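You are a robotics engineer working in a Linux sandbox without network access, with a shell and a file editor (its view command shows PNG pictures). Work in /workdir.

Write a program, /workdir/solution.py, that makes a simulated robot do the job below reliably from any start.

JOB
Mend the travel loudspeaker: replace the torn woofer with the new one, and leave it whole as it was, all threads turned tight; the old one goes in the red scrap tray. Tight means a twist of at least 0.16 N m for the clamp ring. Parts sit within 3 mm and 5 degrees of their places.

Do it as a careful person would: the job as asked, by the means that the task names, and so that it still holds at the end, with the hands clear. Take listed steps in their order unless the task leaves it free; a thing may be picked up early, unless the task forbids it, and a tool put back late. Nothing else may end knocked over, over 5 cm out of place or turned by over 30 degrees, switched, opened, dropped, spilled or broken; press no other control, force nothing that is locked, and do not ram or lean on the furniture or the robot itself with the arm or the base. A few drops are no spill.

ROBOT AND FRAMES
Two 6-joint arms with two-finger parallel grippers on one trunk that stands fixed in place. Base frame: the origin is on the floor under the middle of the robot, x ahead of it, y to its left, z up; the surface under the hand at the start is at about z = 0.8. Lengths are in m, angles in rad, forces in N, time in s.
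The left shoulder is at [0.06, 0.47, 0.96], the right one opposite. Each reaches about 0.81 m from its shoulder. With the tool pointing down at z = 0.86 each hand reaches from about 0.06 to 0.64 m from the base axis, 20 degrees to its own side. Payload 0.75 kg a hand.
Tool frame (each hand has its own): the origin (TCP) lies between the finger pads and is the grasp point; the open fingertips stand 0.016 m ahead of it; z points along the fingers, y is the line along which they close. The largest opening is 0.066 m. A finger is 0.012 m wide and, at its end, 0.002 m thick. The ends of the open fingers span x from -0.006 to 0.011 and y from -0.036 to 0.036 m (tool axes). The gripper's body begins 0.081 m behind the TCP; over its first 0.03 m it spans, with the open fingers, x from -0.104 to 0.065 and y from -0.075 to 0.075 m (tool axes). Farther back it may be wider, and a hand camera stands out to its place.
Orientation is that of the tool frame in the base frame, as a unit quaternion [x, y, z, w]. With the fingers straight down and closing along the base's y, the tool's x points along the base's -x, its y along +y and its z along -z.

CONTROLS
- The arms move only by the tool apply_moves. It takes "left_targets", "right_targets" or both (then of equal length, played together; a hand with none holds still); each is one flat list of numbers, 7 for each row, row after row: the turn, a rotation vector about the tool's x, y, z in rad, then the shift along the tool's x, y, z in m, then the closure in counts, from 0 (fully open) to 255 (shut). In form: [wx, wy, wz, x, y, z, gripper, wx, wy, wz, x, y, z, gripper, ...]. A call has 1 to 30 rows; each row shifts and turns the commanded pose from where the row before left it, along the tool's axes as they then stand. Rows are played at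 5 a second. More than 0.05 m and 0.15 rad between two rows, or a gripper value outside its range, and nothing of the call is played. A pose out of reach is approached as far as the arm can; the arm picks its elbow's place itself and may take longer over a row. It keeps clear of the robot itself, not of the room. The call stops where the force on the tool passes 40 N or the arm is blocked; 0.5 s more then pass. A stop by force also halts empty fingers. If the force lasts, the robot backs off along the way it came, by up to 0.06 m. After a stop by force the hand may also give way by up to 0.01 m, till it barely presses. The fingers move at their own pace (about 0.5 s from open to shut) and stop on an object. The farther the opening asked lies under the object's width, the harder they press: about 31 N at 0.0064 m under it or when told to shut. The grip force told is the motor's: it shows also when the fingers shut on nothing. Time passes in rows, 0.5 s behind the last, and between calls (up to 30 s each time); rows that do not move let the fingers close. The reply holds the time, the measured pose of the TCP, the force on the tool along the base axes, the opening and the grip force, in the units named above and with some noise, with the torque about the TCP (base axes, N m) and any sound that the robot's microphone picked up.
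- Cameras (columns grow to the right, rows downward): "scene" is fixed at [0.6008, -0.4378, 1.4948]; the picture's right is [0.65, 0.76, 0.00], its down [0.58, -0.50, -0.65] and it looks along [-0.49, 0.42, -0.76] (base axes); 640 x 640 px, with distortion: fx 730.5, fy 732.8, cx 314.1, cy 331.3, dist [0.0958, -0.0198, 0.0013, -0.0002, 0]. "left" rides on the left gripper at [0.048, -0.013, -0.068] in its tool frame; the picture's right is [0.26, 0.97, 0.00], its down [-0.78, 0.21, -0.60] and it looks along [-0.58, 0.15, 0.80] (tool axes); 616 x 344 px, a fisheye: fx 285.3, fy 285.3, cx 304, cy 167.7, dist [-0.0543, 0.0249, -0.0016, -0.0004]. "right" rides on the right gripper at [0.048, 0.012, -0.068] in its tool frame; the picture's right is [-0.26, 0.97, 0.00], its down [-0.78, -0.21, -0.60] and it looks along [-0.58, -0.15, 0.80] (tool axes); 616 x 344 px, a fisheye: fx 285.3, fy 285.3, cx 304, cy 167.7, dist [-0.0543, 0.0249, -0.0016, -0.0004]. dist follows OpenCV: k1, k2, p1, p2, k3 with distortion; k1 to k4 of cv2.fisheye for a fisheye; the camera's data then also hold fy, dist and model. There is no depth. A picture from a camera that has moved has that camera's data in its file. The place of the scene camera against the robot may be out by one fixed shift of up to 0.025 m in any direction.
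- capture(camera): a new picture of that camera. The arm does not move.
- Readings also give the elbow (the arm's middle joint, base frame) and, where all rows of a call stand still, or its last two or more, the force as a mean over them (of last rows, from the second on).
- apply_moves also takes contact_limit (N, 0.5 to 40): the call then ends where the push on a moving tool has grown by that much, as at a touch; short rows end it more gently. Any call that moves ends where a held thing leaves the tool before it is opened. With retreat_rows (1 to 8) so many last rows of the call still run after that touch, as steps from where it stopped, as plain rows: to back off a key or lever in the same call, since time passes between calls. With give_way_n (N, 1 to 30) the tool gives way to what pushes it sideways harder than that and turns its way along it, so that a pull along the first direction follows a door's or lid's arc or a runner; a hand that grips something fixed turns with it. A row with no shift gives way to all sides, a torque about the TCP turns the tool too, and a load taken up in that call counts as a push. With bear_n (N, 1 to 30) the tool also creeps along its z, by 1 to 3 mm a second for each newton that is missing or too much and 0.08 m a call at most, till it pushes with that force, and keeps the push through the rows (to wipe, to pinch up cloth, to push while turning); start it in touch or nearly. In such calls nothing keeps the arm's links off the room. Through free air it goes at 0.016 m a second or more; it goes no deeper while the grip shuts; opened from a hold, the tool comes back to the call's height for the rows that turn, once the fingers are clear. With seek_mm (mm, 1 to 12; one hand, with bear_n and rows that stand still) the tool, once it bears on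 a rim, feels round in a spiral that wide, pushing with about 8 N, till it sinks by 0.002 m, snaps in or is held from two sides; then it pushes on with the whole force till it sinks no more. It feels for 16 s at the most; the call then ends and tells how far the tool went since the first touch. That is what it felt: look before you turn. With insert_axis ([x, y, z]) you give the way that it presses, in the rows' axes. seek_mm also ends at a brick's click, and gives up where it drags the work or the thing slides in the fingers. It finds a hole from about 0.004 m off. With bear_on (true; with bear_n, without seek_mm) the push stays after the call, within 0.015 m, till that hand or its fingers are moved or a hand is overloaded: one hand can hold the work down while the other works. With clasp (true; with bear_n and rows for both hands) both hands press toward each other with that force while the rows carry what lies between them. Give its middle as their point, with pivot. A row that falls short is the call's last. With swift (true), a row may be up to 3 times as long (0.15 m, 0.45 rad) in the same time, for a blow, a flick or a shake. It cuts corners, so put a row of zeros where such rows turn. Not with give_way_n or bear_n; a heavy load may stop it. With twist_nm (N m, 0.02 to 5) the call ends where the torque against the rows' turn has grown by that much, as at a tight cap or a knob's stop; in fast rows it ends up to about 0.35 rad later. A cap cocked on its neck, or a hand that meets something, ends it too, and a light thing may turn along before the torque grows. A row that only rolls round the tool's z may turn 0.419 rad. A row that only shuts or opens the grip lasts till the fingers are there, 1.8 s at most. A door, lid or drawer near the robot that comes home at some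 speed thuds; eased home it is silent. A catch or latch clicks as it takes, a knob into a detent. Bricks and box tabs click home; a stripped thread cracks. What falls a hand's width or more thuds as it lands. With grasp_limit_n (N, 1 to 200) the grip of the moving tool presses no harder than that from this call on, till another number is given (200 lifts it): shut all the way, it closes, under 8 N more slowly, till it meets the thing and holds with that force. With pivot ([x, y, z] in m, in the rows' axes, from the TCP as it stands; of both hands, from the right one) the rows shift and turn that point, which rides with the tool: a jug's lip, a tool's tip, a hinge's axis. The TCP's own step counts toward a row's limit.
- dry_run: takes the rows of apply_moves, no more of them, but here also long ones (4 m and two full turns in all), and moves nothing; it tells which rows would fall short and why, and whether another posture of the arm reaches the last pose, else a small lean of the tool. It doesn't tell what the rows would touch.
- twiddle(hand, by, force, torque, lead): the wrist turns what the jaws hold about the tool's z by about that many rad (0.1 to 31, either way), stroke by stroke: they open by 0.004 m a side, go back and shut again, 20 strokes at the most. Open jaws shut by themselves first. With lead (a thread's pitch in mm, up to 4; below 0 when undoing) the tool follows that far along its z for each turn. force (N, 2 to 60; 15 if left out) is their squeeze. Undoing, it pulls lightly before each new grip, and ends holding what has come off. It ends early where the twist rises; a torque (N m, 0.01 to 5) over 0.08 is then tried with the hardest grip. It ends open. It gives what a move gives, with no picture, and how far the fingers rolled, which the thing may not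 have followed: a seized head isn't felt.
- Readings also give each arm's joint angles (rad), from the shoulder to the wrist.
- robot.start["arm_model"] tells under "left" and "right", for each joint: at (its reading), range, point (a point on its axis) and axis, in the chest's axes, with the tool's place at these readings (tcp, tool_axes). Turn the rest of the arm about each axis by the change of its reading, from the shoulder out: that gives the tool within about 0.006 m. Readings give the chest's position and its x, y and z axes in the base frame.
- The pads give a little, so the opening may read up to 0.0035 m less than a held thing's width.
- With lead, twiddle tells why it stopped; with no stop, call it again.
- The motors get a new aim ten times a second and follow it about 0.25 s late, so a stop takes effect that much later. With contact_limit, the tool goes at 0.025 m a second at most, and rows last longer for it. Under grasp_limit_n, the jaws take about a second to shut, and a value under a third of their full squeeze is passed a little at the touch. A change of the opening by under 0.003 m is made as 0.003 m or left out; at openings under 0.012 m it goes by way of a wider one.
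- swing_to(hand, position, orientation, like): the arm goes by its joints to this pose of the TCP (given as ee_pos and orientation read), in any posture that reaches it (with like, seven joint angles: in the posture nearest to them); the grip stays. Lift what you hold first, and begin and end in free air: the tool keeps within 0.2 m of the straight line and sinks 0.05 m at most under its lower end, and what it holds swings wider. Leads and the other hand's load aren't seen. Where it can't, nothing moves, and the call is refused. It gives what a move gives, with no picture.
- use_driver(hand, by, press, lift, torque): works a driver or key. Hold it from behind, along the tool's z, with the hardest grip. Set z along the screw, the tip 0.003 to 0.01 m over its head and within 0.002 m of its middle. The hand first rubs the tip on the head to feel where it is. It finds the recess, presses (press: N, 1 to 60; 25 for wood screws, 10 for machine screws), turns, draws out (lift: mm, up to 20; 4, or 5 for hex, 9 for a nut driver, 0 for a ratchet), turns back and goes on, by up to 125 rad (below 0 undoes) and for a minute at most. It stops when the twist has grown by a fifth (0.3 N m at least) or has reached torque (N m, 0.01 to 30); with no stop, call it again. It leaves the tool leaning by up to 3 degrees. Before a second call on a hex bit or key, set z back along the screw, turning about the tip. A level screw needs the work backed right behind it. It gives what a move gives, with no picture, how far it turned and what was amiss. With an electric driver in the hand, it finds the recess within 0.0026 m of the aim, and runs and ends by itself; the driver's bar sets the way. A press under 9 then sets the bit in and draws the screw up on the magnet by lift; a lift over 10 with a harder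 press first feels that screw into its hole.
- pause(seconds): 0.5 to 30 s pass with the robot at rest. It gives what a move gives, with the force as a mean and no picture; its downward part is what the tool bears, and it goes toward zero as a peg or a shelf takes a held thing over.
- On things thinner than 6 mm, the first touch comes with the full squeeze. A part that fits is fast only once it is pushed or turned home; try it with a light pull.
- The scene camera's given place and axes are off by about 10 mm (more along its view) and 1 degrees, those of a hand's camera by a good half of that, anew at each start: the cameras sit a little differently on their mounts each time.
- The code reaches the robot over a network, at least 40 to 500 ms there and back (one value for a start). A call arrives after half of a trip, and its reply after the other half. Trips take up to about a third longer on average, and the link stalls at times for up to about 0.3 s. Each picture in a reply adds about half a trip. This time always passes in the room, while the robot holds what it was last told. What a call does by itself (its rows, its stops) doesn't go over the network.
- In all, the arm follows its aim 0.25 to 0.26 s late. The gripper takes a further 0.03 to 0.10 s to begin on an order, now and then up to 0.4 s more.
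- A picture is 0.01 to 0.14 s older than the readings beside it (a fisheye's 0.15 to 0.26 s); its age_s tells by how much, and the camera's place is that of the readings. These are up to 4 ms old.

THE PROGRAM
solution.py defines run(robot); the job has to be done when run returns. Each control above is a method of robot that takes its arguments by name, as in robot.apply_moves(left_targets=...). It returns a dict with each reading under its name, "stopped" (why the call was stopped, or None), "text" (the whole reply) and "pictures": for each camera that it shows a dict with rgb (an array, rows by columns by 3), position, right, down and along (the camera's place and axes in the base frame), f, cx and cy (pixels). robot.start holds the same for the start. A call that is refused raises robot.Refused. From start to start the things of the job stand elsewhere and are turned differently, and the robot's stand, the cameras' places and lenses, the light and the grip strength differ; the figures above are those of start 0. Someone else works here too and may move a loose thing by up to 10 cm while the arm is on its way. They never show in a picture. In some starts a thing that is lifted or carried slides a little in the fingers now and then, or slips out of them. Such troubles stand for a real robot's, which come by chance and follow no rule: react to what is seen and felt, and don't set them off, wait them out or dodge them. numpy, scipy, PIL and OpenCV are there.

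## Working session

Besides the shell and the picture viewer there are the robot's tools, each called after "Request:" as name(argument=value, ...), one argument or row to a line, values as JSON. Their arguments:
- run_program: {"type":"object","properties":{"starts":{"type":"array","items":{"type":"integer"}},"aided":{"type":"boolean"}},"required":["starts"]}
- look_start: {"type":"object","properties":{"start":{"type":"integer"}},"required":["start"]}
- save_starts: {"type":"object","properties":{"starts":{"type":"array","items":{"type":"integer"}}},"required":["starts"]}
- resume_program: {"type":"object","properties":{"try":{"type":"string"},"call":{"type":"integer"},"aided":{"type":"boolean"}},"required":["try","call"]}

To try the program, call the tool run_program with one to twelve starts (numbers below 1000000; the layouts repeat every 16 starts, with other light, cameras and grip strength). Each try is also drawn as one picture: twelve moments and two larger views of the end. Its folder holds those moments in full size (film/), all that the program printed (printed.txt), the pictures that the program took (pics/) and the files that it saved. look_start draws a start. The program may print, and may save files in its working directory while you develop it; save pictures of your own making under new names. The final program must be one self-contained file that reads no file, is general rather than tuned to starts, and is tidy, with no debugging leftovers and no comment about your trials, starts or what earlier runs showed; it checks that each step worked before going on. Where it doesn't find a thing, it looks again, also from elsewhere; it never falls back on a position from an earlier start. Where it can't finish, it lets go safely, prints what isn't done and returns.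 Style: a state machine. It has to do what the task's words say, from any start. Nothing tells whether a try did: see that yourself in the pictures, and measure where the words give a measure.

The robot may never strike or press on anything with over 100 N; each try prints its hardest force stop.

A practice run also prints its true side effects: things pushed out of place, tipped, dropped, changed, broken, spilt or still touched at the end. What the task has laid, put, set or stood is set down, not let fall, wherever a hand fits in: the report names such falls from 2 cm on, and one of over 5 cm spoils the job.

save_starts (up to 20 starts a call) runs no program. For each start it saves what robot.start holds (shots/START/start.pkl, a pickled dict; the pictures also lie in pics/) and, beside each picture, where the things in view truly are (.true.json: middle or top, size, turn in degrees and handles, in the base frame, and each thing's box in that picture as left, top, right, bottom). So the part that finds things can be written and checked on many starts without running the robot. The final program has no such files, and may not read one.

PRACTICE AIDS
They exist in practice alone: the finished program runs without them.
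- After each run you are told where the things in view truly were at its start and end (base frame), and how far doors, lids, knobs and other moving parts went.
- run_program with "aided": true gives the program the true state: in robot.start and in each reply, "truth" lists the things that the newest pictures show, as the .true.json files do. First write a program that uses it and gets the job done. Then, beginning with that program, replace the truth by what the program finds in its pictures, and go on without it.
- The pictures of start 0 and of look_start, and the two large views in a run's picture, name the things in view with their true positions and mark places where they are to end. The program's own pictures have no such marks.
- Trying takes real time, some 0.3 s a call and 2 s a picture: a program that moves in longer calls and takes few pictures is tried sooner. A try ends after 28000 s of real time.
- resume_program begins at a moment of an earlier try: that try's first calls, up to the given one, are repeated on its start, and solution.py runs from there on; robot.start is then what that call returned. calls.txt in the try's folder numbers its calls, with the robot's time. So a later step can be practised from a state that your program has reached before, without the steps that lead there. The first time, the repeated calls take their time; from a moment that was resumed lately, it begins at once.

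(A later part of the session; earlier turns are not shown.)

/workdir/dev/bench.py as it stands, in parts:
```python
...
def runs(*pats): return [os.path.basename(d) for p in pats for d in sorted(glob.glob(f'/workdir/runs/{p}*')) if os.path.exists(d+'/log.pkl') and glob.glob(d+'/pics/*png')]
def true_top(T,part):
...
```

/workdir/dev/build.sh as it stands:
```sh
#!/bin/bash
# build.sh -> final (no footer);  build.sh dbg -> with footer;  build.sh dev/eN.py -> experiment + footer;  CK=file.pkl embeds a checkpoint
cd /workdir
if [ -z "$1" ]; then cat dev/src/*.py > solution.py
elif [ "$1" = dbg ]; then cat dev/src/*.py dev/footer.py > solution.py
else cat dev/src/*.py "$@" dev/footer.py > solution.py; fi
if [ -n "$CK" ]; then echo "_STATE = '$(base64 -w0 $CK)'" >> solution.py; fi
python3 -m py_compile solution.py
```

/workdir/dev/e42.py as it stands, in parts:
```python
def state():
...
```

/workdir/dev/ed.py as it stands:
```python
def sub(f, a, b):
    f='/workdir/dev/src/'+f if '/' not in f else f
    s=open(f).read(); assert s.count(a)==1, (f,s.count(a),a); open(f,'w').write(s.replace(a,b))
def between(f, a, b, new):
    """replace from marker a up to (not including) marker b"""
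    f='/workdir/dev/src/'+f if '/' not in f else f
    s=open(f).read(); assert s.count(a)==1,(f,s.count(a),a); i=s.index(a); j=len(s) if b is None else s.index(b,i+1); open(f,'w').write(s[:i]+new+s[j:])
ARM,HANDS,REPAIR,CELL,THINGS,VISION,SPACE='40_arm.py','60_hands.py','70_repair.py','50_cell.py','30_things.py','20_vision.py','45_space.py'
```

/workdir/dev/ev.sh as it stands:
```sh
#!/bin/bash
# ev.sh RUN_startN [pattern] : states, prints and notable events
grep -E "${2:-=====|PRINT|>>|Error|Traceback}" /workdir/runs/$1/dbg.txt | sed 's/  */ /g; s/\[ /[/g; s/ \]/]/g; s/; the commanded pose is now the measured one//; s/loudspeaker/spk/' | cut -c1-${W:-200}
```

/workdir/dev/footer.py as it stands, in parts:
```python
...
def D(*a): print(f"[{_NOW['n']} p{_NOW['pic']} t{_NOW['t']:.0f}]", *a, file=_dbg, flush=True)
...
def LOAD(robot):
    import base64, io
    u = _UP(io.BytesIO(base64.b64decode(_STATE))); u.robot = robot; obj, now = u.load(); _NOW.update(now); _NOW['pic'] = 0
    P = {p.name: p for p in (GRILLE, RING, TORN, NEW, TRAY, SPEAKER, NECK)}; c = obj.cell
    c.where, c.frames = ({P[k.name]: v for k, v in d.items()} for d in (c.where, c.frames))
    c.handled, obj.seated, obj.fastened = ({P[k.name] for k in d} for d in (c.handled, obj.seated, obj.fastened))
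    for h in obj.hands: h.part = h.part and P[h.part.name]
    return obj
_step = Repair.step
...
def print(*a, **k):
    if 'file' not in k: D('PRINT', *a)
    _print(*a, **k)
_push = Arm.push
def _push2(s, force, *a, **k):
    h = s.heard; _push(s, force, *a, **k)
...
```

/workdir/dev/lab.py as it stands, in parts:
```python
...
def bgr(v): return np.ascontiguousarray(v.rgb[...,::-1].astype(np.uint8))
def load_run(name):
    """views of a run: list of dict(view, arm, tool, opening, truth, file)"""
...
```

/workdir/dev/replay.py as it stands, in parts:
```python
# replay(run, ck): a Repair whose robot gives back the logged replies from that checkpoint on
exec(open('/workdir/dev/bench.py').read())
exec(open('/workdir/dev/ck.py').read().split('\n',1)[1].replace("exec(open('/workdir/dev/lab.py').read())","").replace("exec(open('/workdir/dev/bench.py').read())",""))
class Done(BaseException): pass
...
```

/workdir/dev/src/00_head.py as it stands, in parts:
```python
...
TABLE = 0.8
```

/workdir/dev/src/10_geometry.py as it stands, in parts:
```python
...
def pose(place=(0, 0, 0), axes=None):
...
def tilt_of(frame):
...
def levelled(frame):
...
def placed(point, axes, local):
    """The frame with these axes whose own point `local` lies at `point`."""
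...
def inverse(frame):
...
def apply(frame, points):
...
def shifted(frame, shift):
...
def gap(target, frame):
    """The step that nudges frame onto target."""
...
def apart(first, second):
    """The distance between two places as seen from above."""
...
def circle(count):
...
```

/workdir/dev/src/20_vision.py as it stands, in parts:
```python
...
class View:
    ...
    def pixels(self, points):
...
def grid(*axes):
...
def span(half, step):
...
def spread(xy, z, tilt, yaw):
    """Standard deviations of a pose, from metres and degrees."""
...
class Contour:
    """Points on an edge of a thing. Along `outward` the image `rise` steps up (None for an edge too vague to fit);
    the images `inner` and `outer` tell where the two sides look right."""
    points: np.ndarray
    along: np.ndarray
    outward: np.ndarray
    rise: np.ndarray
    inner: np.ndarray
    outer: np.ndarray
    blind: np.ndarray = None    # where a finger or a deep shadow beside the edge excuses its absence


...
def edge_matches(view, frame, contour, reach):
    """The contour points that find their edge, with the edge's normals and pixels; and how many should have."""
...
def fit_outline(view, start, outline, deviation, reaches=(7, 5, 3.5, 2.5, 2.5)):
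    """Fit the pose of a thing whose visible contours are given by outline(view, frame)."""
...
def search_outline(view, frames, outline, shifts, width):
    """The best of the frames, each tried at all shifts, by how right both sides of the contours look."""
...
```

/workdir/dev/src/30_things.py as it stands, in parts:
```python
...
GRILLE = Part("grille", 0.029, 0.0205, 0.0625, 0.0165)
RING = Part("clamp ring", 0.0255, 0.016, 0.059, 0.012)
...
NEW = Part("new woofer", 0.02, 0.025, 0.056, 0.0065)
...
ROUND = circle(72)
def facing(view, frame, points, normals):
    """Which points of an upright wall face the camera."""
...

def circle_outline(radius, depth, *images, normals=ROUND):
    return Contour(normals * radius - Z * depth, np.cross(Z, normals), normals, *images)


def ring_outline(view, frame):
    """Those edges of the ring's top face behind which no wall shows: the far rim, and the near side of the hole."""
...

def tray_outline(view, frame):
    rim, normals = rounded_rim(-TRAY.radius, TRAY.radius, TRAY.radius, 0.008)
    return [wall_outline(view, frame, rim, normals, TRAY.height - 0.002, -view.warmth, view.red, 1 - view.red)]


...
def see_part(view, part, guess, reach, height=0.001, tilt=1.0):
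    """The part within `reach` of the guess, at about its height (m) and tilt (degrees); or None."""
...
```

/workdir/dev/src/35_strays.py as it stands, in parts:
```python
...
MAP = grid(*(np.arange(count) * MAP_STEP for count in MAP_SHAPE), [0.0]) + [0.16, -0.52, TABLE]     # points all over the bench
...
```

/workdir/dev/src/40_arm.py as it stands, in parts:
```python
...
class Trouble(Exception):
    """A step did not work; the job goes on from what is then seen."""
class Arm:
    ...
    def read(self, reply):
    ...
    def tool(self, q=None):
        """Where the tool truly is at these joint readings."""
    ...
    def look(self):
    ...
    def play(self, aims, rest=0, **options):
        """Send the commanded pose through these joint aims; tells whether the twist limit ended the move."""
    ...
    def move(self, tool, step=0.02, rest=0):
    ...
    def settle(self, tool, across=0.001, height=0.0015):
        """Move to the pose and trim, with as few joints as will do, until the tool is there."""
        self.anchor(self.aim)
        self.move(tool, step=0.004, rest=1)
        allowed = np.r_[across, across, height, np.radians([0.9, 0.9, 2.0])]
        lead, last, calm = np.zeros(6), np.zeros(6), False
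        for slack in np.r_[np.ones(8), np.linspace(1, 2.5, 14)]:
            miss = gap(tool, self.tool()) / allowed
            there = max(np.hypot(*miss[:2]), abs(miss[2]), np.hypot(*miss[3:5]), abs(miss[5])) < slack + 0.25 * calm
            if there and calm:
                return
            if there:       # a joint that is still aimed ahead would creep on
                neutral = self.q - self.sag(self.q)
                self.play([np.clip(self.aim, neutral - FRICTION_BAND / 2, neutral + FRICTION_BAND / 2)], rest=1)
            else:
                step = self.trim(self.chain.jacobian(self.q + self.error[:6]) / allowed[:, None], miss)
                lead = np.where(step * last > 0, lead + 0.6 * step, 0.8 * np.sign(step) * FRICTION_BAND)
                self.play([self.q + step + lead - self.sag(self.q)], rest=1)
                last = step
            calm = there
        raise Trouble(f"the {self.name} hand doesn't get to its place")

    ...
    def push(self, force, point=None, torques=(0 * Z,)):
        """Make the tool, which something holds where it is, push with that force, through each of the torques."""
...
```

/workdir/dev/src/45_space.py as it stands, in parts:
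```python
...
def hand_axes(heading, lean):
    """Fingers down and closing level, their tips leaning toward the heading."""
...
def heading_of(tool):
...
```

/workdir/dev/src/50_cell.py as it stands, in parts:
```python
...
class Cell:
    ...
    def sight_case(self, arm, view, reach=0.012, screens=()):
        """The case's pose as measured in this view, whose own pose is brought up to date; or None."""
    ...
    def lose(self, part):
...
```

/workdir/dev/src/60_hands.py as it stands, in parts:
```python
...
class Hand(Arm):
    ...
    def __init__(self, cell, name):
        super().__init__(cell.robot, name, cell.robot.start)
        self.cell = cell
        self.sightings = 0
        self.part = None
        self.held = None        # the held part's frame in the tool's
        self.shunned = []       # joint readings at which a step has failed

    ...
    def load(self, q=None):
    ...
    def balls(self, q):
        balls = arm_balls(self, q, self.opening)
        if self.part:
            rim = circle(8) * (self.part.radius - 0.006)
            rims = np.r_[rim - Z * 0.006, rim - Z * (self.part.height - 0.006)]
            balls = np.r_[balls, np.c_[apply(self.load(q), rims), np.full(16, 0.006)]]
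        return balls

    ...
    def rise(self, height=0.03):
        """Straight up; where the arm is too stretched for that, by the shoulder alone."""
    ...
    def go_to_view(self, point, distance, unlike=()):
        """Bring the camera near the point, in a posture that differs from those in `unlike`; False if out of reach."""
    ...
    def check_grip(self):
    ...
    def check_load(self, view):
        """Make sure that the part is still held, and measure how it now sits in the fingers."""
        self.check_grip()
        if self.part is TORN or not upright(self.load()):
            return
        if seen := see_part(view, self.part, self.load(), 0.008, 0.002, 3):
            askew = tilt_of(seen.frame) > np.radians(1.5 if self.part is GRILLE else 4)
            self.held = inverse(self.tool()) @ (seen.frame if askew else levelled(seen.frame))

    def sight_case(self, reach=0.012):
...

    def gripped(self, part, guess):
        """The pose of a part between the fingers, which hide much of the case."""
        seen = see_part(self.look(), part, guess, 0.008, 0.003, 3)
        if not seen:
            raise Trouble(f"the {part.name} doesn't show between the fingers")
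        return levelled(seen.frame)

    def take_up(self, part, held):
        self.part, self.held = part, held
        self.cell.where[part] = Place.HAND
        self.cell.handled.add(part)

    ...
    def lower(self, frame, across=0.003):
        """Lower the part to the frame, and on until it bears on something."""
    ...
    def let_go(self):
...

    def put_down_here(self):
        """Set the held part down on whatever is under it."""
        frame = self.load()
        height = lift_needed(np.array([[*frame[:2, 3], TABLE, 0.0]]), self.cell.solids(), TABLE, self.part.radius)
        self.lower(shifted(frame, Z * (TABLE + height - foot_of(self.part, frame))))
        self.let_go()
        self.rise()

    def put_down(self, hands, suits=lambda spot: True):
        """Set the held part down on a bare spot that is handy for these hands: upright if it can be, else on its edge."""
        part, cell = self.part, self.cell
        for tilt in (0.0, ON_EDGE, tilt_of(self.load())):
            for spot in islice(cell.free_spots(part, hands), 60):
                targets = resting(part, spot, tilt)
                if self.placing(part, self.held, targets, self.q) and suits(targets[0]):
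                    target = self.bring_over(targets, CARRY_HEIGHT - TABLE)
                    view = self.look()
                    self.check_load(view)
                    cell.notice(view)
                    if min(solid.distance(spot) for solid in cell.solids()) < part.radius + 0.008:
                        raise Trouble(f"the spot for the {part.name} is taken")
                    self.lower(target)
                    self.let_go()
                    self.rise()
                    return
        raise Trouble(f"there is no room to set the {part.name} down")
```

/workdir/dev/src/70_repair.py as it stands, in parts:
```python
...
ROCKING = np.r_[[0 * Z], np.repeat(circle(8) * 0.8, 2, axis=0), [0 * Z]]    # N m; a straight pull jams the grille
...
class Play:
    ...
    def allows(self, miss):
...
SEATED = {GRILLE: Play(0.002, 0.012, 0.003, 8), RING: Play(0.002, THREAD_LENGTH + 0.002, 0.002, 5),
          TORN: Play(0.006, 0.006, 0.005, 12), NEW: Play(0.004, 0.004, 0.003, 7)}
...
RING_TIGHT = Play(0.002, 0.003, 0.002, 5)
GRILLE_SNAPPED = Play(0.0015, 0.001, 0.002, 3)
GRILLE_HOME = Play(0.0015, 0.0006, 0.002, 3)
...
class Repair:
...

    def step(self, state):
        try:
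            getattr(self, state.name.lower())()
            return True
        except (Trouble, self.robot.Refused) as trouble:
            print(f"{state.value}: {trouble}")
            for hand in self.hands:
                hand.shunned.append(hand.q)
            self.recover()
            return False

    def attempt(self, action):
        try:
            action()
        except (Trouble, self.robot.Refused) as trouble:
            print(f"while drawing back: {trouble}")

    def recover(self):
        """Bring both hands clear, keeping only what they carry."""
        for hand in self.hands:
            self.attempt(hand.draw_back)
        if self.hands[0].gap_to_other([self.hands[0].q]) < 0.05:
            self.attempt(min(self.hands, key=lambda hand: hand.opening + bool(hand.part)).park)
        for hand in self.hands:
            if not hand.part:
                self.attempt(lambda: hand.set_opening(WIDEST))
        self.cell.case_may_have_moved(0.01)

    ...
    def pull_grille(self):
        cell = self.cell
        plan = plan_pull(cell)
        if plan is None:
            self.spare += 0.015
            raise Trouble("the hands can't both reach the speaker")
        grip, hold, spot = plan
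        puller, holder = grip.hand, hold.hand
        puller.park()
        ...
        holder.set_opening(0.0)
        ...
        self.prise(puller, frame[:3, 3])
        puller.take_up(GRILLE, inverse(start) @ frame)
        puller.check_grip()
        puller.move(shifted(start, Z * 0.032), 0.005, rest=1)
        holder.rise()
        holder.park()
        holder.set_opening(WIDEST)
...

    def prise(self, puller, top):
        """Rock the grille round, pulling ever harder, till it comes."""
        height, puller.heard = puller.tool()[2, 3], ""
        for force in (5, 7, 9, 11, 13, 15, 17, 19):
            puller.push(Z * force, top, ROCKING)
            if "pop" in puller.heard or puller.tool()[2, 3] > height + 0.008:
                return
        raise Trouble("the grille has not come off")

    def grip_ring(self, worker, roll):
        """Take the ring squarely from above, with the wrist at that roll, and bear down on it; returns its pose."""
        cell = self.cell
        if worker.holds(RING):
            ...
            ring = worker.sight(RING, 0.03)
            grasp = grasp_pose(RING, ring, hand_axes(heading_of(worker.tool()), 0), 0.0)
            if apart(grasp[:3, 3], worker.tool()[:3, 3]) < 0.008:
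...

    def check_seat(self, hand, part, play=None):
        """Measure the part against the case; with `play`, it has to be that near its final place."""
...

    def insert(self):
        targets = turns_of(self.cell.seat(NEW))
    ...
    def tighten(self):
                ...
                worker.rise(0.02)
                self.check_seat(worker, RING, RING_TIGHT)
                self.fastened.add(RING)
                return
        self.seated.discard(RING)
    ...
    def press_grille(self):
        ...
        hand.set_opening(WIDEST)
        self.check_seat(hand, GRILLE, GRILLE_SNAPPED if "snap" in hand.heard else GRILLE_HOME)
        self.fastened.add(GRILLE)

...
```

```bash
cd /workdir; cat > /tmp/p3.py <<'EOF'
exec(open('/workdir/dev/ed.py').read())
sub(REPAIR,'''        puller.take_up(GRILLE, inverse(start) @ frame)
        puller.check_grip()
        puller.move(shifted(start, Z * 0.032), 0.005, rest=1)
        holder.rise()
''','''        puller.take_up(GRILLE, inverse(start) @ frame)
        puller.check_grip()
        holder.rise()
''')
between(REPAIR,'    def prise(self','    def grip_ring','''    def prise(self, puller, top):
        """Rock the grille round, pulling ever harder, till it comes and can be lifted without catching."""
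        start, puller.heard = puller.tool(), ""
        for force in (5, 7, 9, 11, 13, 15, 17, 19):
            puller.push(Z * force, top, ROCKING)
            if "pop" in puller.heard or puller.tool()[2, 3] > start[2, 3] + 0.008:
                puller.move(shifted(start, Z * 0.035), 0.005, rest=1)
                if puller.force[2] > -7.5:
                    return
        raise Trouble("the grille has not come off")

''')
between(REPAIR,'    def check_seat(self','    def insert(self','''    def sits_right(self, hand, part, play):
        """Whether the part is that near its seat; if it doesn't seem so, a second look from elsewhere decides."""
        for again in (False, True):
            if again:
                hand.go_to_view(self.cell.seat(part)[:3, 3], 0.14, [hand.q])
            case, view = hand.sight_case()
            seat = case @ pose(Z * part.seat)
            seen = see_part(view, part, seat, 0.01, 0.003, 5)
            if seen and play.allows(inverse(seat) @ seen.frame):
                return True
        return False

    def check_seat(self, hand, part):
        if not self.sits_right(hand, part, SEATED[part]):
            self.cell.lose(part)
        self.seated.add(part)

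''')
sub(REPAIR,'''                self.check_seat(worker, RING, RING_TIGHT)
                self.fastened.add(RING)
''','''                if not self.sits_right(worker, RING, RING_TIGHT):
                    self.seated -= {RING, NEW}
                    raise Trouble("the ring is tight before it is down, so it or the woofer sits askew")
                self.fastened.add(RING)
''')
sub(REPAIR,'''        self.check_seat(hand, GRILLE, GRILLE_SNAPPED if "snap" in hand.heard else GRILLE_HOME)
''','''        if not self.sits_right(hand, GRILLE, GRILLE_SNAPPED if "snap" in hand.heard else GRILLE_HOME):
            self.seated.discard(GRILLE)
            raise Trouble("the grille has not gone home")
''')
sub(ARM,'''        self.move(tool, step=0.004, rest=1)
        allowed =''','''        self.move(tool, step=0.004, rest=1)
        if self.tool()[2, 3] > tool[2, 3] + 0.015:
            raise Trouble(f"something is in the {self.name} hand's way")
        allowed =''')
between(HANDS,'    def put_down_here','    def put_down(self','''    def put_down_here(self):
        """Lower the held part till it bears on whatever is under it, and let go."""
        while self.tool()[2, 3] > TABLE:
            height = self.tool()[2, 3]
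            self.move(shifted(self.tool(), -Z * 0.015), 0.005, rest=1)
            if self.tool()[2, 3] > height - 0.005:
                break
        self.let_go()
        self.rise()

''')
sub(HANDS,'''                    self.lower(target)
                    self.let_go()
''','''                    bare, cell.bare = cell.bare, cell.bare & (apart(MAP, spot) > 0.015)     # unless it proves free
                    self.lower(target)
                    cell.bare = bare
                    self.let_go()
''')
sub(HANDS,'''            balls = np.r_[balls, np.c_[apply(self.load(q), rims), np.full(16, 0.006)]]
''','''            balls = np.r_[balls, np.c_[apply(self.load(q), rims), np.full(16, 0.006 + 0.012 * self.askew)]]
''')
sub(HANDS,'''        self.shunned = [] ''','''        self.askew = False      # whether it may have tipped in the fingers by an unknown angle
        self.shunned = [] ''')
sub(HANDS,'''        if seen := see_part(view, self.part, self.load(), 0.008, 0.002, 3):
            askew = tilt_of(seen.frame) > np.radians(1.5 if self.part is GRILLE else 4)
            self.held = inverse(self.tool()) @ (seen.frame if askew else levelled(seen.frame))
''','''        seen = see_part(view, self.part, self.load(), 0.008, 0.002, 3)
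        self.askew = seen is None
        if seen:
            tilted = tilt_of(seen.frame) > np.radians(1.5 if self.part is GRILLE else 4)
            self.held = inverse(self.tool()) @ (seen.frame if tilted else levelled(seen.frame))
''')
sub(HANDS,'''        self.part, self.held = part, held
''','''        self.part, self.held, self.askew = part, held, False
''')
sub('/workdir/dev/footer.py','''    for h in obj.hands: h.part = h.part and P[h.part.name]
''','''    for h in obj.hands: h.part = h.part and P[h.part.name]; h.__dict__.setdefault('askew', False)
''')
sub('/workdir/dev/ck.py','''    for h in obj.hands: h.part = h.part and P[h.part.name]
''','''    for h in obj.hands: h.part = h.part and P[h.part.name]; h.__dict__.setdefault('askew', False)
''')
EOF
python3 /tmp/p3.py; W=170 dev/ev.sh 062_start15; W=170 dev/ev.sh 062_start2 "PRINT|judge|identify"; W=170 dev/ev.sh 062_start9 "PRINT|judge|identify"
```

```text
[2 p0 t2] ===== SEARCH spk [357 -253 824] y-103 t0 | grille [364 -223 852] y-103 t0 | ring [364 -223 851] y-103 t0 | torn [364 -223 843] y-103 t0 | new [253 -205 812] y77
[3 p1 t2] ===== CALIBRATE spk [357 -253 824] y-103 t0 | grille [364 -223 852] y-103 t0 | ring [364 -223 851] y-103 t0 | torn [364 -223 843] y-103 t0 | new [253 -205 812] 
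[20 p7 t56] ===== SEARCH spk [357 -253 824] y-103 t0 | grille [364 -223 852] y-103 t0 | ring [364 -223 851] y-103 t0 | torn [364 -223 843] y-103 t0 | new [253 -205 812] y
[21 p8 t56] ===== SLIDE spk [357 -253 824] y-103 t0 | grille [364 -223 852] y-103 t0 | ring [364 -223 851] y-103 t0 | torn [364 -223 843] y-103 t0 | new [253 -205 812] y7
[37 p11 t82] ===== PULL_GRILLE spk [336 -210 824] y-103 t0 | grille [343 -180 852] y-103 t0 | ring [343 -180 851] y-103 t0 | torn [343 -180 843] y-103 t0 | new [253 -205 
[62 p14 t124] >> apply_moves ['heard: pop']
[78 p16 t151] ===== UNSCREW spk [336 -210 824] y-103 t0 | grille [256 -118 810] y-148 t0 | ring [343 -180 851] y-103 t0 | torn [343 -180 843] y-103 t0 | new [253 -205 812
[165 p28 t299] ===== SCRAP spk [335 -210 824] y-102 t0 | grille [256 -118 810] y-148 t0 | ring [438 -171 808] y0 t0 | torn [342 -180 843] y-102 t0 | new [253 -205 812] y7
[188 p33 t334] ===== INSERT spk [335 -210 824] y-102 t0 | grille [256 -118 810] y-148 t0 | ring [438 -171 808] y0 t0 | torn [337 12 816] y-89 t0 | new [253 -205 812] y77 
[221 p39 t374] ===== SEAT_RING spk [335 -210 824] y-102 t0 | grille [256 -118 810] y-148 t0 | ring [438 -171 808] y0 t0 | torn [337 12 816] y-89 t0 | new [343 -180 843] y
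[255 p45 t412] ===== TIGHTEN spk [335 -210 824] y-102 t0 | grille [256 -118 810] y-148 t0 | ring [342 -180 856] y-10 t0 | torn [337 12 816] y-89 t0 | new [343 -180 843] y
[272 p47 t436] PRINT turn the clamp ring tight: the clamp ring doesn't show between the fingers
[280 p47 t445] ===== TIGHTEN spk [335 -210 824] y-102 t0 | grille [256 -118 810] y-148 t0 | ring [342 -180 856] y-10 t0 | torn [337 12 816] y-89 t0 | new [343 -179 843] y
[296 p49 t462] PRINT turn the clamp ring tight: the clamp ring doesn't show between the fingers
[304 p49 t471] ===== TIGHTEN spk [335 -210 824] y-102 t0 | grille [256 -118 810] y-148 t0 | ring [342 -180 856] y-10 t0 | torn [337 12 816] y-89 t0 | new [343 -179 843] y
[319 p51 t487] PRINT turn the clamp ring tight: the clamp ring doesn't show between the fingers
[327 p51 t497] ===== TIGHTEN spk [335 -210 824] y-102 t0 | grille [256 -118 810] y-148 t0 | ring [342 -179 856] y-10 t0 | torn [337 12 816] y-89 t0 | new [343 -179 843] y
[360 p55 t546] PRINT turn the clamp ring tight: the clamp ring doesn't show between the fingers
[368 p55 t555] ===== TIGHTEN spk [336 -209 824] y-109 t0 | grille [256 -118 810] y-148 t0 | ring [346 -179 854] y24 t0 | torn [337 12 816] y-89 t0 | new [346 -180 843] y1
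[382 p56 t572] PRINT turn the clamp ring tight: the fingers have not closed on the clamp ring
[390 p56 t580] ===== TIGHTEN spk [328 -214 824] y-109 t0 | grille [256 -118 810] y-148 t0 | ring [338 -185 854] y40 t0 | torn [337 12 816] y-89 t0 | new [338 -185 843] y1
[443 p63 t670] >> apply_moves ['stopped in row 19 (right hand): the torque grew by the amount asked']
[472 p66 t702] ===== FIT_GRILLE spk [327 -214 824] y-110 t0 | grille [256 -118 810] y-148 t0 | ring [338 -185 851] y-17 t0 | torn [337 12 816] y-89 t0 | new [338 -185 843
[506 p72 t743] ===== PRESS_GRILLE spk [327 -214 824] y-110 t0 | grille [338 -184 854] y-111 t0 | ring [338 -185 851] y-17 t0 | torn [337 12 816] y-89 t0 | new [338 -185 8
[517 p73 t758] >> apply_moves ['heard: snap']
[520 p74 t761] ===== SLIDE_BACK spk [327 -214 824] y-110 t0 | grille [338 -185 852] y-111 t0 | ring [338 -185 851] y-17 t0 | torn [337 12 816] y-89 t0 | new [338 -185 843
[536 p77 t782] ===== CHECK spk [352 -250 824] y-111 t0 | grille [363 -221 852] y-111 t0 | ring [363 -221 851] y-19 t0 | torn [337 12 816] y-89 t0 | new [363 -221 843] y17
[540 p78 t798] PRINT The spk is mended.
[540 p78 t798] ===== END spk [352 -250 824] y-111 t0 | grille [363 -221 852] y-111 t0 | ring [363 -221 851] y-19 t0 | torn [337 12 816] y-89 t0 | new [363 -221 843] y171 
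[195 p35 t366] judge new woofer [-0.5 0.6 -0.2] 0.2
[197 p36 t370] PRINT set the clamp ring on its thread: the clamp ring is not where it was
[207 p39 t383] identify clamp ring 2 [353. -198.8 816.] (array([353. , -198.9, 807.7]), 1) | [' ring [348 -196 808] y49 t0 ']
[207 p39 t383] judge clamp ring [137.2 -57.1 -43.3] 0.9
[235 p45 t424] judge clamp ring [0.2 0.2 5.3] 0.7
[337 p56 t588] judge clamp ring [0.2 -0.5 0.5] 0.5
[368 p62 t632] judge grille [0.3 0. 1.3] 0.0
[381 p64 t651] judge grille [0.1 0.1 0.1] 0.3
[385 p65 t667] PRINT The spk is mended.
[229 p38 t417] PRINT put the new woofer in: the new woofer has moved
[262 p44 t459] judge new woofer [0.5 0. 0.1] 0.4
[291 p50 t492] judge clamp ring [-0. 0. 4.7] 1.7
[404 p61 t666] judge clamp ring [-0.3 -0.5 0.6] 0.8
[453 p67 t724] judge grille [0.2 0.4 1.5] 0.2
[466 p69 t742] judge grille [-0. 0. 0.1] 0.1
[469 p70 t750] PRINT The spk is mended.
```

```bash
cd /workdir; python3 dev/calls.py 062_start15 358 384 right | cut -c1-150; python3 dev/pic.py 062_start15 46 47 55 56
```

```text
358 apply r n2 t546 p[ 340.9 -179.5 866.1] q5 -2.80 F[1 2 0] Tz0.05 w49.5 {'grasp_limit_n': 200}
359 apply r n2 t546 p[ 341. -179.5 866. ] q5 -2.80 F[ 0 -1 7] Tz0.02 w49.5
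360 look r louds [ 333 -212 824] y-103 t0 | grill [ 256 -118 810] y-148 t0 | ring [ 340 -181 854] y34 t0 | torn [337 12 816] y-89 t0 | new [ 341 -181 
361 swing r n0 t548 p[ 341. -179.5 865.9] q5 -2.80 F[ 0 -1 9] Tz0.06 w49.5
362 swing r n0 t548 p[ 341. -179.5 866. ] q5 -2.80 F[-2 0 2] Tz0.03 w49.5
363 apply r n2 t549 p[ 341. -179.5 866. ] q5 -2.80 F[0 0 2] Tz0.00 w49.5
364 apply r n1 t550 p[ 341.8 -179.7 866.1] q5 -2.80 F[-1 -1 1] Tz0.01 w53.4 {'grasp_limit_n': 200}
365 apply r n1 t551 p[ 341.8 -179.7 866. ] q5 -2.80 F[1 0 0] Tz0.03 w65.4 {'grasp_limit_n': 200}
366 apply r n9 t554 p[ 341.4 -179.9 895.7] q5 -2.80 F[ 0 0 -2] Tz-0.01 w65.4
367 apply r n0 t554 p[ 341.6 -179.8 896. ] q5 -2.80 F[ 0 0 -3] Tz0.01 w65.4 {'grasp_limit_n': 200}
368 apply r n1 t555 p[ 342. -179.8 896. ] q5 -2.80 F[ 1 1 -2] Tz-0.02 w65.4 {'grasp_limit_n': 200}
369 apply r n2 t556 p[ 342. -179.4 896.9] q5 -2.78 F[ 0 -1 -2] Tz0.02 w65.4
370 apply r n2 t557 p[ 342.2 -179.4 897.6] q5 -2.75 F[-1 -1 -2] Tz0.02 w65.4
371 apply r n2 t558 p[ 343. -179.9 897.8] q5 -2.71 F[ 1 1 -2] Tz0.01 w65.4
372 apply r n2 t559 p[ 342.9 -179.7 898.1] q5 -2.69 F[ 1 1 -2] Tz0.04 w65.4
373 apply r n2 t560 p[ 342.9 -179.5 898.3] q5 -2.66 F[ 1 1 -1] Tz0.03 w65.4
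374 apply r n6 t562 p[ 342.1 -177.6 902.5] q5 -2.80 F[ 2 3 -1] Tz0.04 w65.4
375 look r louds [ 336 -209 824] y-109 t0 | ring [ 346 -179 854] y24 t0 | new [ 346 -180 843] y113 t0
376 apply r n2 t564 p[ 347.2 -177.2 882.8] q5 -2.82 F[-2 -2 0] Tz0.01 w65.4
377 swing r n0 t564 p[ 347.4 -177.1 882.8] q5 -2.82 F[-2 -1 1] Tz-0.02 w65.4
378 apply r n7 t566 p[ 348.6 -175.9 867.2] q5 -2.82 F[0 0 2] Tz0.03 w65.4
379 apply r n2 t567 p[ 347.7 -176.5 867.4] q5 -2.82 F[0 0 0] Tz0.01 w65.4
380 apply r n2 t568 p[ 347.5 -176.6 867.5] q5 -2.82 F[-1 0 0] Tz0.01 w65.4
381 apply r n1 t571 p[ 348.9 -178.2 867.6] q5 -2.82 F[3 0 0] Tz-0.01 w46.8 {'grasp_limit_n': 4}
382 apply r n2 t572 p[ 348.9 -178.2 867.6] q5 -2.82 F[1 0 0] Tz0.01 w45.9 {'grasp_limit_n': 200}
383 swing r n0 t573 p[ 348.8 -178.2 867.7] q5 -2.82 F[ 1 -1 0] Tz0.02 w45.9
384 swing r n0 t574 p[ 348.8 -178.2 867.7] q5 -2.82 F[ 0 -2 0] Tz0.00 w45.9
```

View /tmp/m.png

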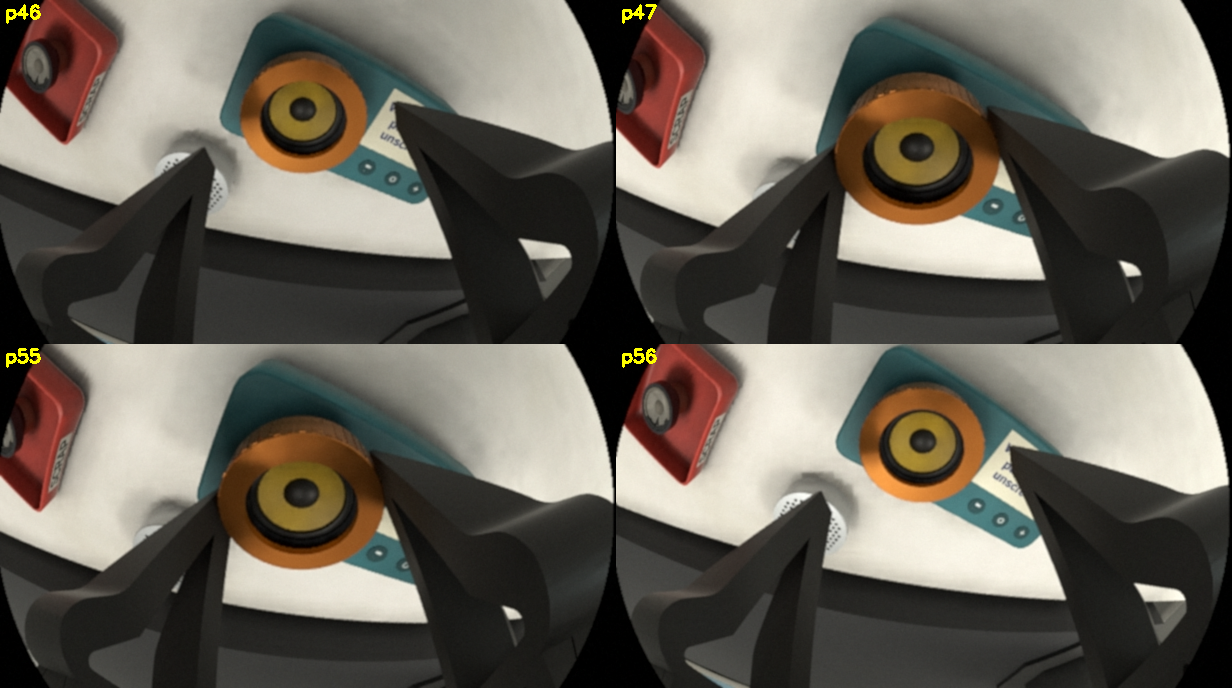

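```bash
cd /workdir; cat > /tmp/b36.py <<'EOF'
exec(open('/workdir/dev/bench.py').read())
V={v['pic']:v for v in load_run('062_start15')}
ims=[]
for p in (46,47,55,56):
    v=V[p]['view']; T=V[p]['truth']; top=true_top(T,RING)
    st=search_outline(v,[top],ring_outline,grid(span(.008,.001),span(.008,.001),[0.]),0.0015)
    s=fit_outline(v,st,ring_outline,spread(.01,.003,3,10)); r=see_part(v,RING,top,0.008,0.003,3)
    print(p,s.support,round(s.share,2),gap(s.frame,top)*U,r and (r.support,round(r.share,2)))
    im=cv2.resize(bgr(v),None,fx=2,fy=2); o=cv2.resize((np.dstack([v.orange]*3)*255).astype(np.uint8),None,fx=2,fy=2)
    for c in ring_outline(v,s.frame):
        for u in v.pixels(apply(s.frame,c.points)): cv2.circle(im,tuple(np.round(u*2).astype(int).tolist()),2,(255,0,255),-1)
        for u in edge_matches(v,s.frame,c,2.5)[2]: cv2.circle(im,tuple(np.round(u*2).astype(int).tolist()),2,(0,255,0),-1)
    ims.append(np.vstack([im[80:480,400:800],o[80:480,400:800]]))
cv2.imwrite('/tmp/m.png',np.hstack(ims))
EOF
python3 /tmp/b36.py; grep -E "^\[3[5-8][0-9] " runs/062_start15/dbg.txt | sed 's/  */ /g' | cut -c1-150
```

```text
46 85 0.92 [ 3.1  -3.43 -0.85  0.19  0.28  0.01] (84, np.float64(0.9))
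47 62 0.67 [ 3.9  -4.09 -0.2  -0.06  0.32 -0.  ] None
55 64 0.7 [ 4.3  -4.86  0.5  -0.15  0.15 -0.03] None
56 96 1.0 [ 4.49 -4.66  0.22  0.08  0.2   0.03] (96, np.float64(1.0))
[351 p54 t537] learn right 85 0.82 miss [-2.3 -1.9 -0. 0.2 0.1 -1.5] rest [-0.1 0. 0. 0.2 0.1 -0.1] case [ 344.1 -185.7] -103.9 err [-1.4 -0.3 0.8 0.4
[356 p54 t543] settle right 4 [-0.2 -0.9 -0.8 -0.5 0.2 0.1]
[360 p55 t546] PRINT turn the clamp ring tight: the clamp ring doesn't show between the fingers
[368 p55 t555] ===== TIGHTEN loudspeaker [ 336 -209 824] y-109 t0 | grille [ 256 -118 810] y-148 t0 | ring [ 346 -179 854] y24 t0 | torn [337 12 816] 
[373 p55 t560] friction 0.039970804401545226
[375 p56 t562] learn right 151 0.97 miss [ 5.1 2.7 -0. 0.6 1. -4.9] rest [-0. 0.1 0.1 0.5 0.6 -0.1] case [ 351.1 -183.8] -108.5 err [-1.4 -0.3 0.7 -0.
[380 p56 t568] settle right 4 [ 0.1 0. 0.9 -0.2 0.3 0.1]
[382 p56 t572] PRINT turn the clamp ring tight: the fingers have not closed on the clamp ring
```

View /tmp/m.png

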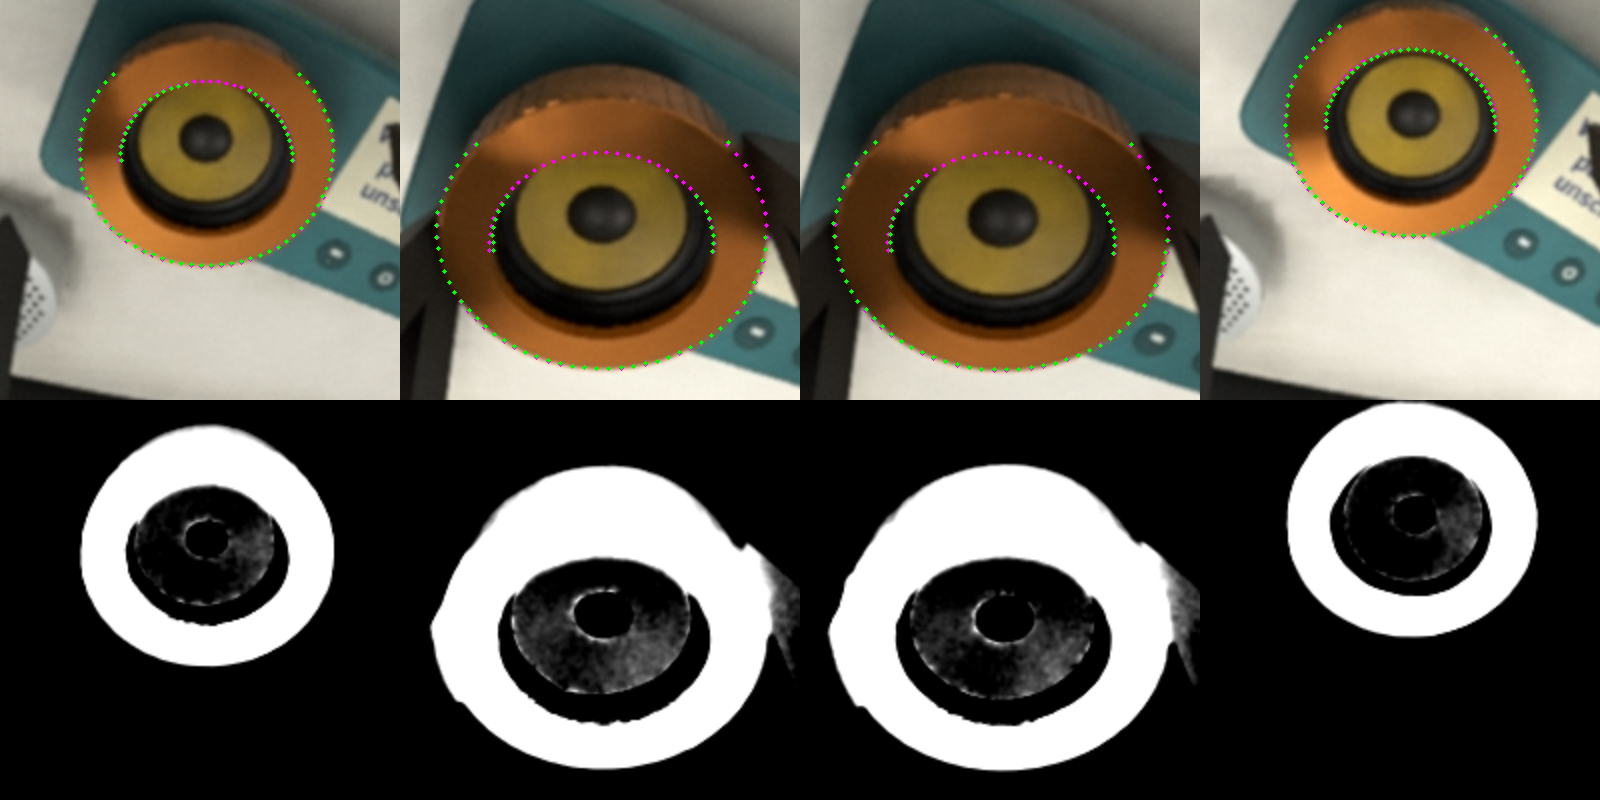

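```bash
cd /workdir; cat > /tmp/p4.py <<'EOF'
exec(open('/workdir/dev/ed.py').read())
between(THINGS,'def circle_outline','def tray_outline','''def circle_outline(radius, depth, normals, *images):
    """A level circle; with a negative radius its normals point inward, as round a hole."""
    return Contour(normals * radius - Z * depth, np.cross(Z, normals), normals, *images)


def ring_outline(view, frame):
    """Those edges of the ring's top face behind which no wall shows: the far rim, and the near side of the hole."""
    far = ROUND[~facing(view, frame, ROUND * 0.04, ROUND)]
    near = ROUND[facing(view, frame, ROUND * 0.0, ROUND)]
    images = -view.warmth, view.orange, 1 - view.orange, np.maximum(view.yellow, 1 - view.clear)
    return [circle_outline(0.0258, 0.001, far, *images), circle_outline(-0.0174, 0.001, -near, *images)]


def new_outline(view, frame):
    return [circle_outline(0.01425, 0.0015, ROUND, -view.warmth, view.yellow, 1 - view.yellow)]


''')
sub(VISION,"# where a finger or a deep shadow beside the edge excuses its absence","# where what lies beside the edge excuses its absence")
EOF
python3 /tmp/p4.py; python3 /tmp/b36.py;  python3 /tmp/b33.py
cat > /tmp/b37.py <<'EOF'
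exec(open('/workdir/dev/bench.py').read())
rows=[]
for run in runs('057','061','062'):
    V=load_run(run)
    for a,b in zip(V,V[1:]):
        if not(a['opening']>.06 and .045<b['opening']<.052): continue
        Ta,Tb=a['truth'],b['truth']
        if not all('clamp ring' in T and 'travel loudspeaker' in T and .85<T['clamp ring']['centre'][2]<.858 for T in(Ta,Tb)): continue
        g=placed(b['tool'][:3,3]+b['tool'][:3,2]*.004,np.eye(3),0*Z)
        s=see_part(b['view'],RING,g,0.008,0.003,3)
        d=(np.array(Tb['clamp ring']['centre'])-Ta['clamp ring']['centre'])@b['tool'][:3,:3]*1e3
        m=apply(inverse(b['tool']),s.frame[:3,3])*1e3 if s else np.full(3,np.nan)
        rows.append([*m,*d[:2],b['opening']*1e3,s.share if s else 0])
        if abs(d[0])>1.5 or not s: print(run,b['pic'],np.array(rows[-1]))
    del V
rows=np.array(rows); print(len(rows),np.nanmean(rows,0),np.nanstd(rows,0)); print(np.nanpercentile(rows,[0,10,50,90,100],axis=0))
EOF
python3 /tmp/b37.py
```

```text
46 85 1.0 [ 2.82 -3.48 -1.51  0.21  0.24  0.07] (85, np.float64(1.0))
47 61 0.88 [ 3.74 -4.11 -0.45 -0.08  0.26  0.05] (61, np.float64(0.88))
55 64 0.94 [ 4.13 -4.9   0.22 -0.11  0.1   0.01] (64, np.float64(0.94))
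56 96 1.0 [ 4.19 -4.72 -0.7   0.08  0.28  0.13] (96, np.float64(1.0))
0.25 2 [ 0.29 94.95 -0.2  -0.04 -0.82] 0.01
0.3 3 [ 0.32 99.17 -0.11  0.04 -0.62] 0.07
0.35 5 [  0.38 107.89  -0.21  -0.11  -0.37] 0.07
0.4 27 [  0.43 110.57  -0.14  -0.09  -0.2 ] 0.11
0.45 41 [  0.48 108.94  -0.19  -0.04  -0.22] 0.17
0.5 24 [  0.52 107.07  -0.17  -0.02  -0.51] 0.11
0.55 21 [  0.57 106.39  -0.29  -0.02  -0.34] 0.14
0.6 2 [  0.61 107.25  -0.21  -0.03  -0.33] 0.1
76 [-0.5  -0.06  4.26 -0.05 -0.17 49.79  0.95] [1.12 0.15 0.97 0.45 0.58 0.42 0.04]
[[-2.62 -0.35  0.93 -1.36 -2.01 48.8   0.85]
 [-2.16 -0.26  3.18 -0.61 -0.89 49.2   0.88]
 [-0.33 -0.05  4.38  0.    0.   49.9   0.97]
 [ 0.79  0.14  5.41  0.49  0.37 50.3   1.  ]
 [ 3.22  0.23  5.86  0.9   1.41 50.4   1.  ]]
```

```bash
cd /workdir; cat > /tmp/p5.py <<'EOF'
exec(open('/workdir/dev/ed.py').read())
sub(THINGS,"circle_outline(0.0258, 0.001, far, *images), circle_outline(-0.0174, 0.001, -near, *images)","circle_outline(0.0257, 0.0009, far, *images), circle_outline(-0.0173, 0.0009, -near, *images)")
between(HANDS,'    def gripped(self','    def take_up','''    def gripped(self, part, known):
        """The pose of a part that the fingers have closed on, which may have shifted it a little."""
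        seen = see_part(self.look(), part, known, 0.008, 0.003, 3)
        return levelled(seen.frame) if seen else known

''')
sub(REPAIR,"hand_axes(heading_of(worker.tool()), 0), 0.0)","hand_axes(heading_of(worker.tool()), 0), 0.001)")
EOF
python3 /tmp/p5.py; python3 /tmp/b33.py; python3 dev/calls.py 062_start2 186 199 right | cut -c1-190;  python3 dev/calls.py 062_start9 222 231 | cut -c1-190; grep -E "^\[2(2[2-9]) " runs/062_start9/dbg.txt | cut -c1-150
```

```text
0.25 2 [ 0.29 94.95 -0.07 -0.04 -0.51] 0.01
0.3 3 [ 0.32 99.17  0.03  0.04 -0.29] 0.08
0.35 5 [  0.38 107.89  -0.03  -0.11  -0.01] 0.08
0.4 27 [  0.43 110.57   0.06  -0.08   0.15] 0.11
0.45 41 [  0.48 108.94   0.02  -0.04   0.11] 0.17
0.5 24 [  0.52 107.07   0.06  -0.02  -0.19] 0.09
0.55 21 [  0.57 106.39  -0.04  -0.03  -0.02] 0.14
0.6 2 [  0.61 107.25   0.06  -0.03  -0.03] 0.09
186 apply r n2 t354 p[407.3 -61.9 891. ] q5 1.07 F[2 2 0] Tz0.00 w38.6
187 swing r n0 t355 p[407.3 -62. 891. ] q5 1.07 F[1 2 0] Tz0.00 w38.6
188 apply r n6 t356 p[406.7 -62.3 874.2] q5 1.07 F[-1 0 0] Tz0.02 w38.6
189 apply r n2 t358 p[407.1 -62. 875.7] q5 1.07 F[-5 -5 0] Tz-0.04 w38.6
190 apply r n7 t360 p[407.7 -60.9 868.1] q5 1.06 F[ 2 -1 14] Tz0.09 w38.6
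191 apply r n2 t361 p[407.7 -60.9 868.1] q5 1.06 F[ 0 -1 4] Tz-0.01 w38.6
192 apply r n1 t363 p[407.6 -60.9 868.3] q5 1.06 F[-2 -2 0] Tz-0.02 w42.5 {'grasp_limit_n': 200}
193 apply r n1 t364 p[407.6 -60.9 868.3] q5 1.06 F[1 1 0] Tz0.02 w65.5 {'grasp_limit_n': 200}
194 apply r n6 t366 p[407.7 -61.5 879.2] q5 1.07 F[ 0 0 -2] Tz-0.01 w65.5
195 look r louds [402 -89 824] y-89 t0 | grill [283 21 810] y0 t0 | ring [ 312 -112 808] y44 t0 | torn [322 126 816] y30 t0 | new [402 -57 843] y-147 t0
196 apply r n13 t370 p[ 317.5 -113.2 858.9] q5 0.66 F[0 0 2] Tz0.04 w65.5
197 look r ring [ 344 -188 808] y49 t0
198 swing r n0 t371 p[ 317.2 -113.5 857.9] q5 0.66 F[0 0 2] Tz-0.01 w65.5
199 swing r n0 t372 p[ 317. -113.7 857.8] q5 0.66 F[-1 0 -1] Tz-0.01 w65.5
222 apply r n1 t401 p[333.8 19.2 832.5] q5 0.22 F[1 3 0] Tz0.01 w42.5 {'grasp_limit_n': 200}
223 apply r n1 t402 p[333.7 19. 832.1] q5 0.22 F[3 3 1] Tz0.01 w65.5 {'grasp_limit_n': 200}
224 apply r n9 t404 p[333.3 18.6 857.9] q5 0.23 F[ 0 0 -2] Tz-0.01 w65.5
225 apply r n25 t410 p[ 351.8 -471.7 1043.5] q5 0.22 F[3 1 2] Tz-0.02 w65.5
226 apply l n24 t416 p[333.5 13.8 865.3] q5 -0.49 F[-2 5 0] Tz-0.03 w65.5
227 look l louds [490 74 824] y-94 t0 | grill [502 206 810] y0 t0 | ring [397 80 808] y-17 t0 | torn [392 189 816] y-60 t0 | new [356 -48 812] y25 t0
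228 apply l n2 t417 p[337.5 6.5 847.5] q5 -0.49 F[-3 6 0] Tz-0.01 w65.5
229 look l new [357 -49 812] y25 t0
230 swing l n0 t418 p[337.5 5. 851. ] q5 -0.49 F[-4 6 0] Tz-0.01 w65.5
231 swing r n0 t418 p[ 351.2 -472. 1043.6] q5 0.22 F[0 0 1] Tz0.01 w65.5
[229 p38 t417] PRINT put the new woofer in: the new woofer has moved
```

```bash
cd /workdir; cat > /tmp/p6.py <<'EOF'
exec(open('/workdir/dev/ed.py').read())
between(REPAIR,'    def step(self','    def recover(self','''    def step(self, state):
        if self.attempt(getattr(self, state.name.lower()), state.value):
            return True
        for hand in self.hands:
            hand.shunned.append(hand.q)
        self.recover()
        return False

    @staticmethod
    def attempt(action, purpose="draw back"):
        """Whether the action works. A refused call, or a picture that no sense can be made of, fails it like any trouble."""
        try:
            action()
            return True
        except Exception as trouble:
            print(f"{purpose}: {trouble}")
            return False

''')
sub('/workdir/dev/footer.py','''    if 'file' not in k: D('PRINT', *a)
''','''    if 'file' not in k: D('PRINT', *a)
    import sys
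    if sys.exc_info()[0] not in (None, Trouble): D(_tb.format_exc())
''')
EOF
python3 /tmp/p6.py; dev/build.sh dbg
```

```text
(no output)
```

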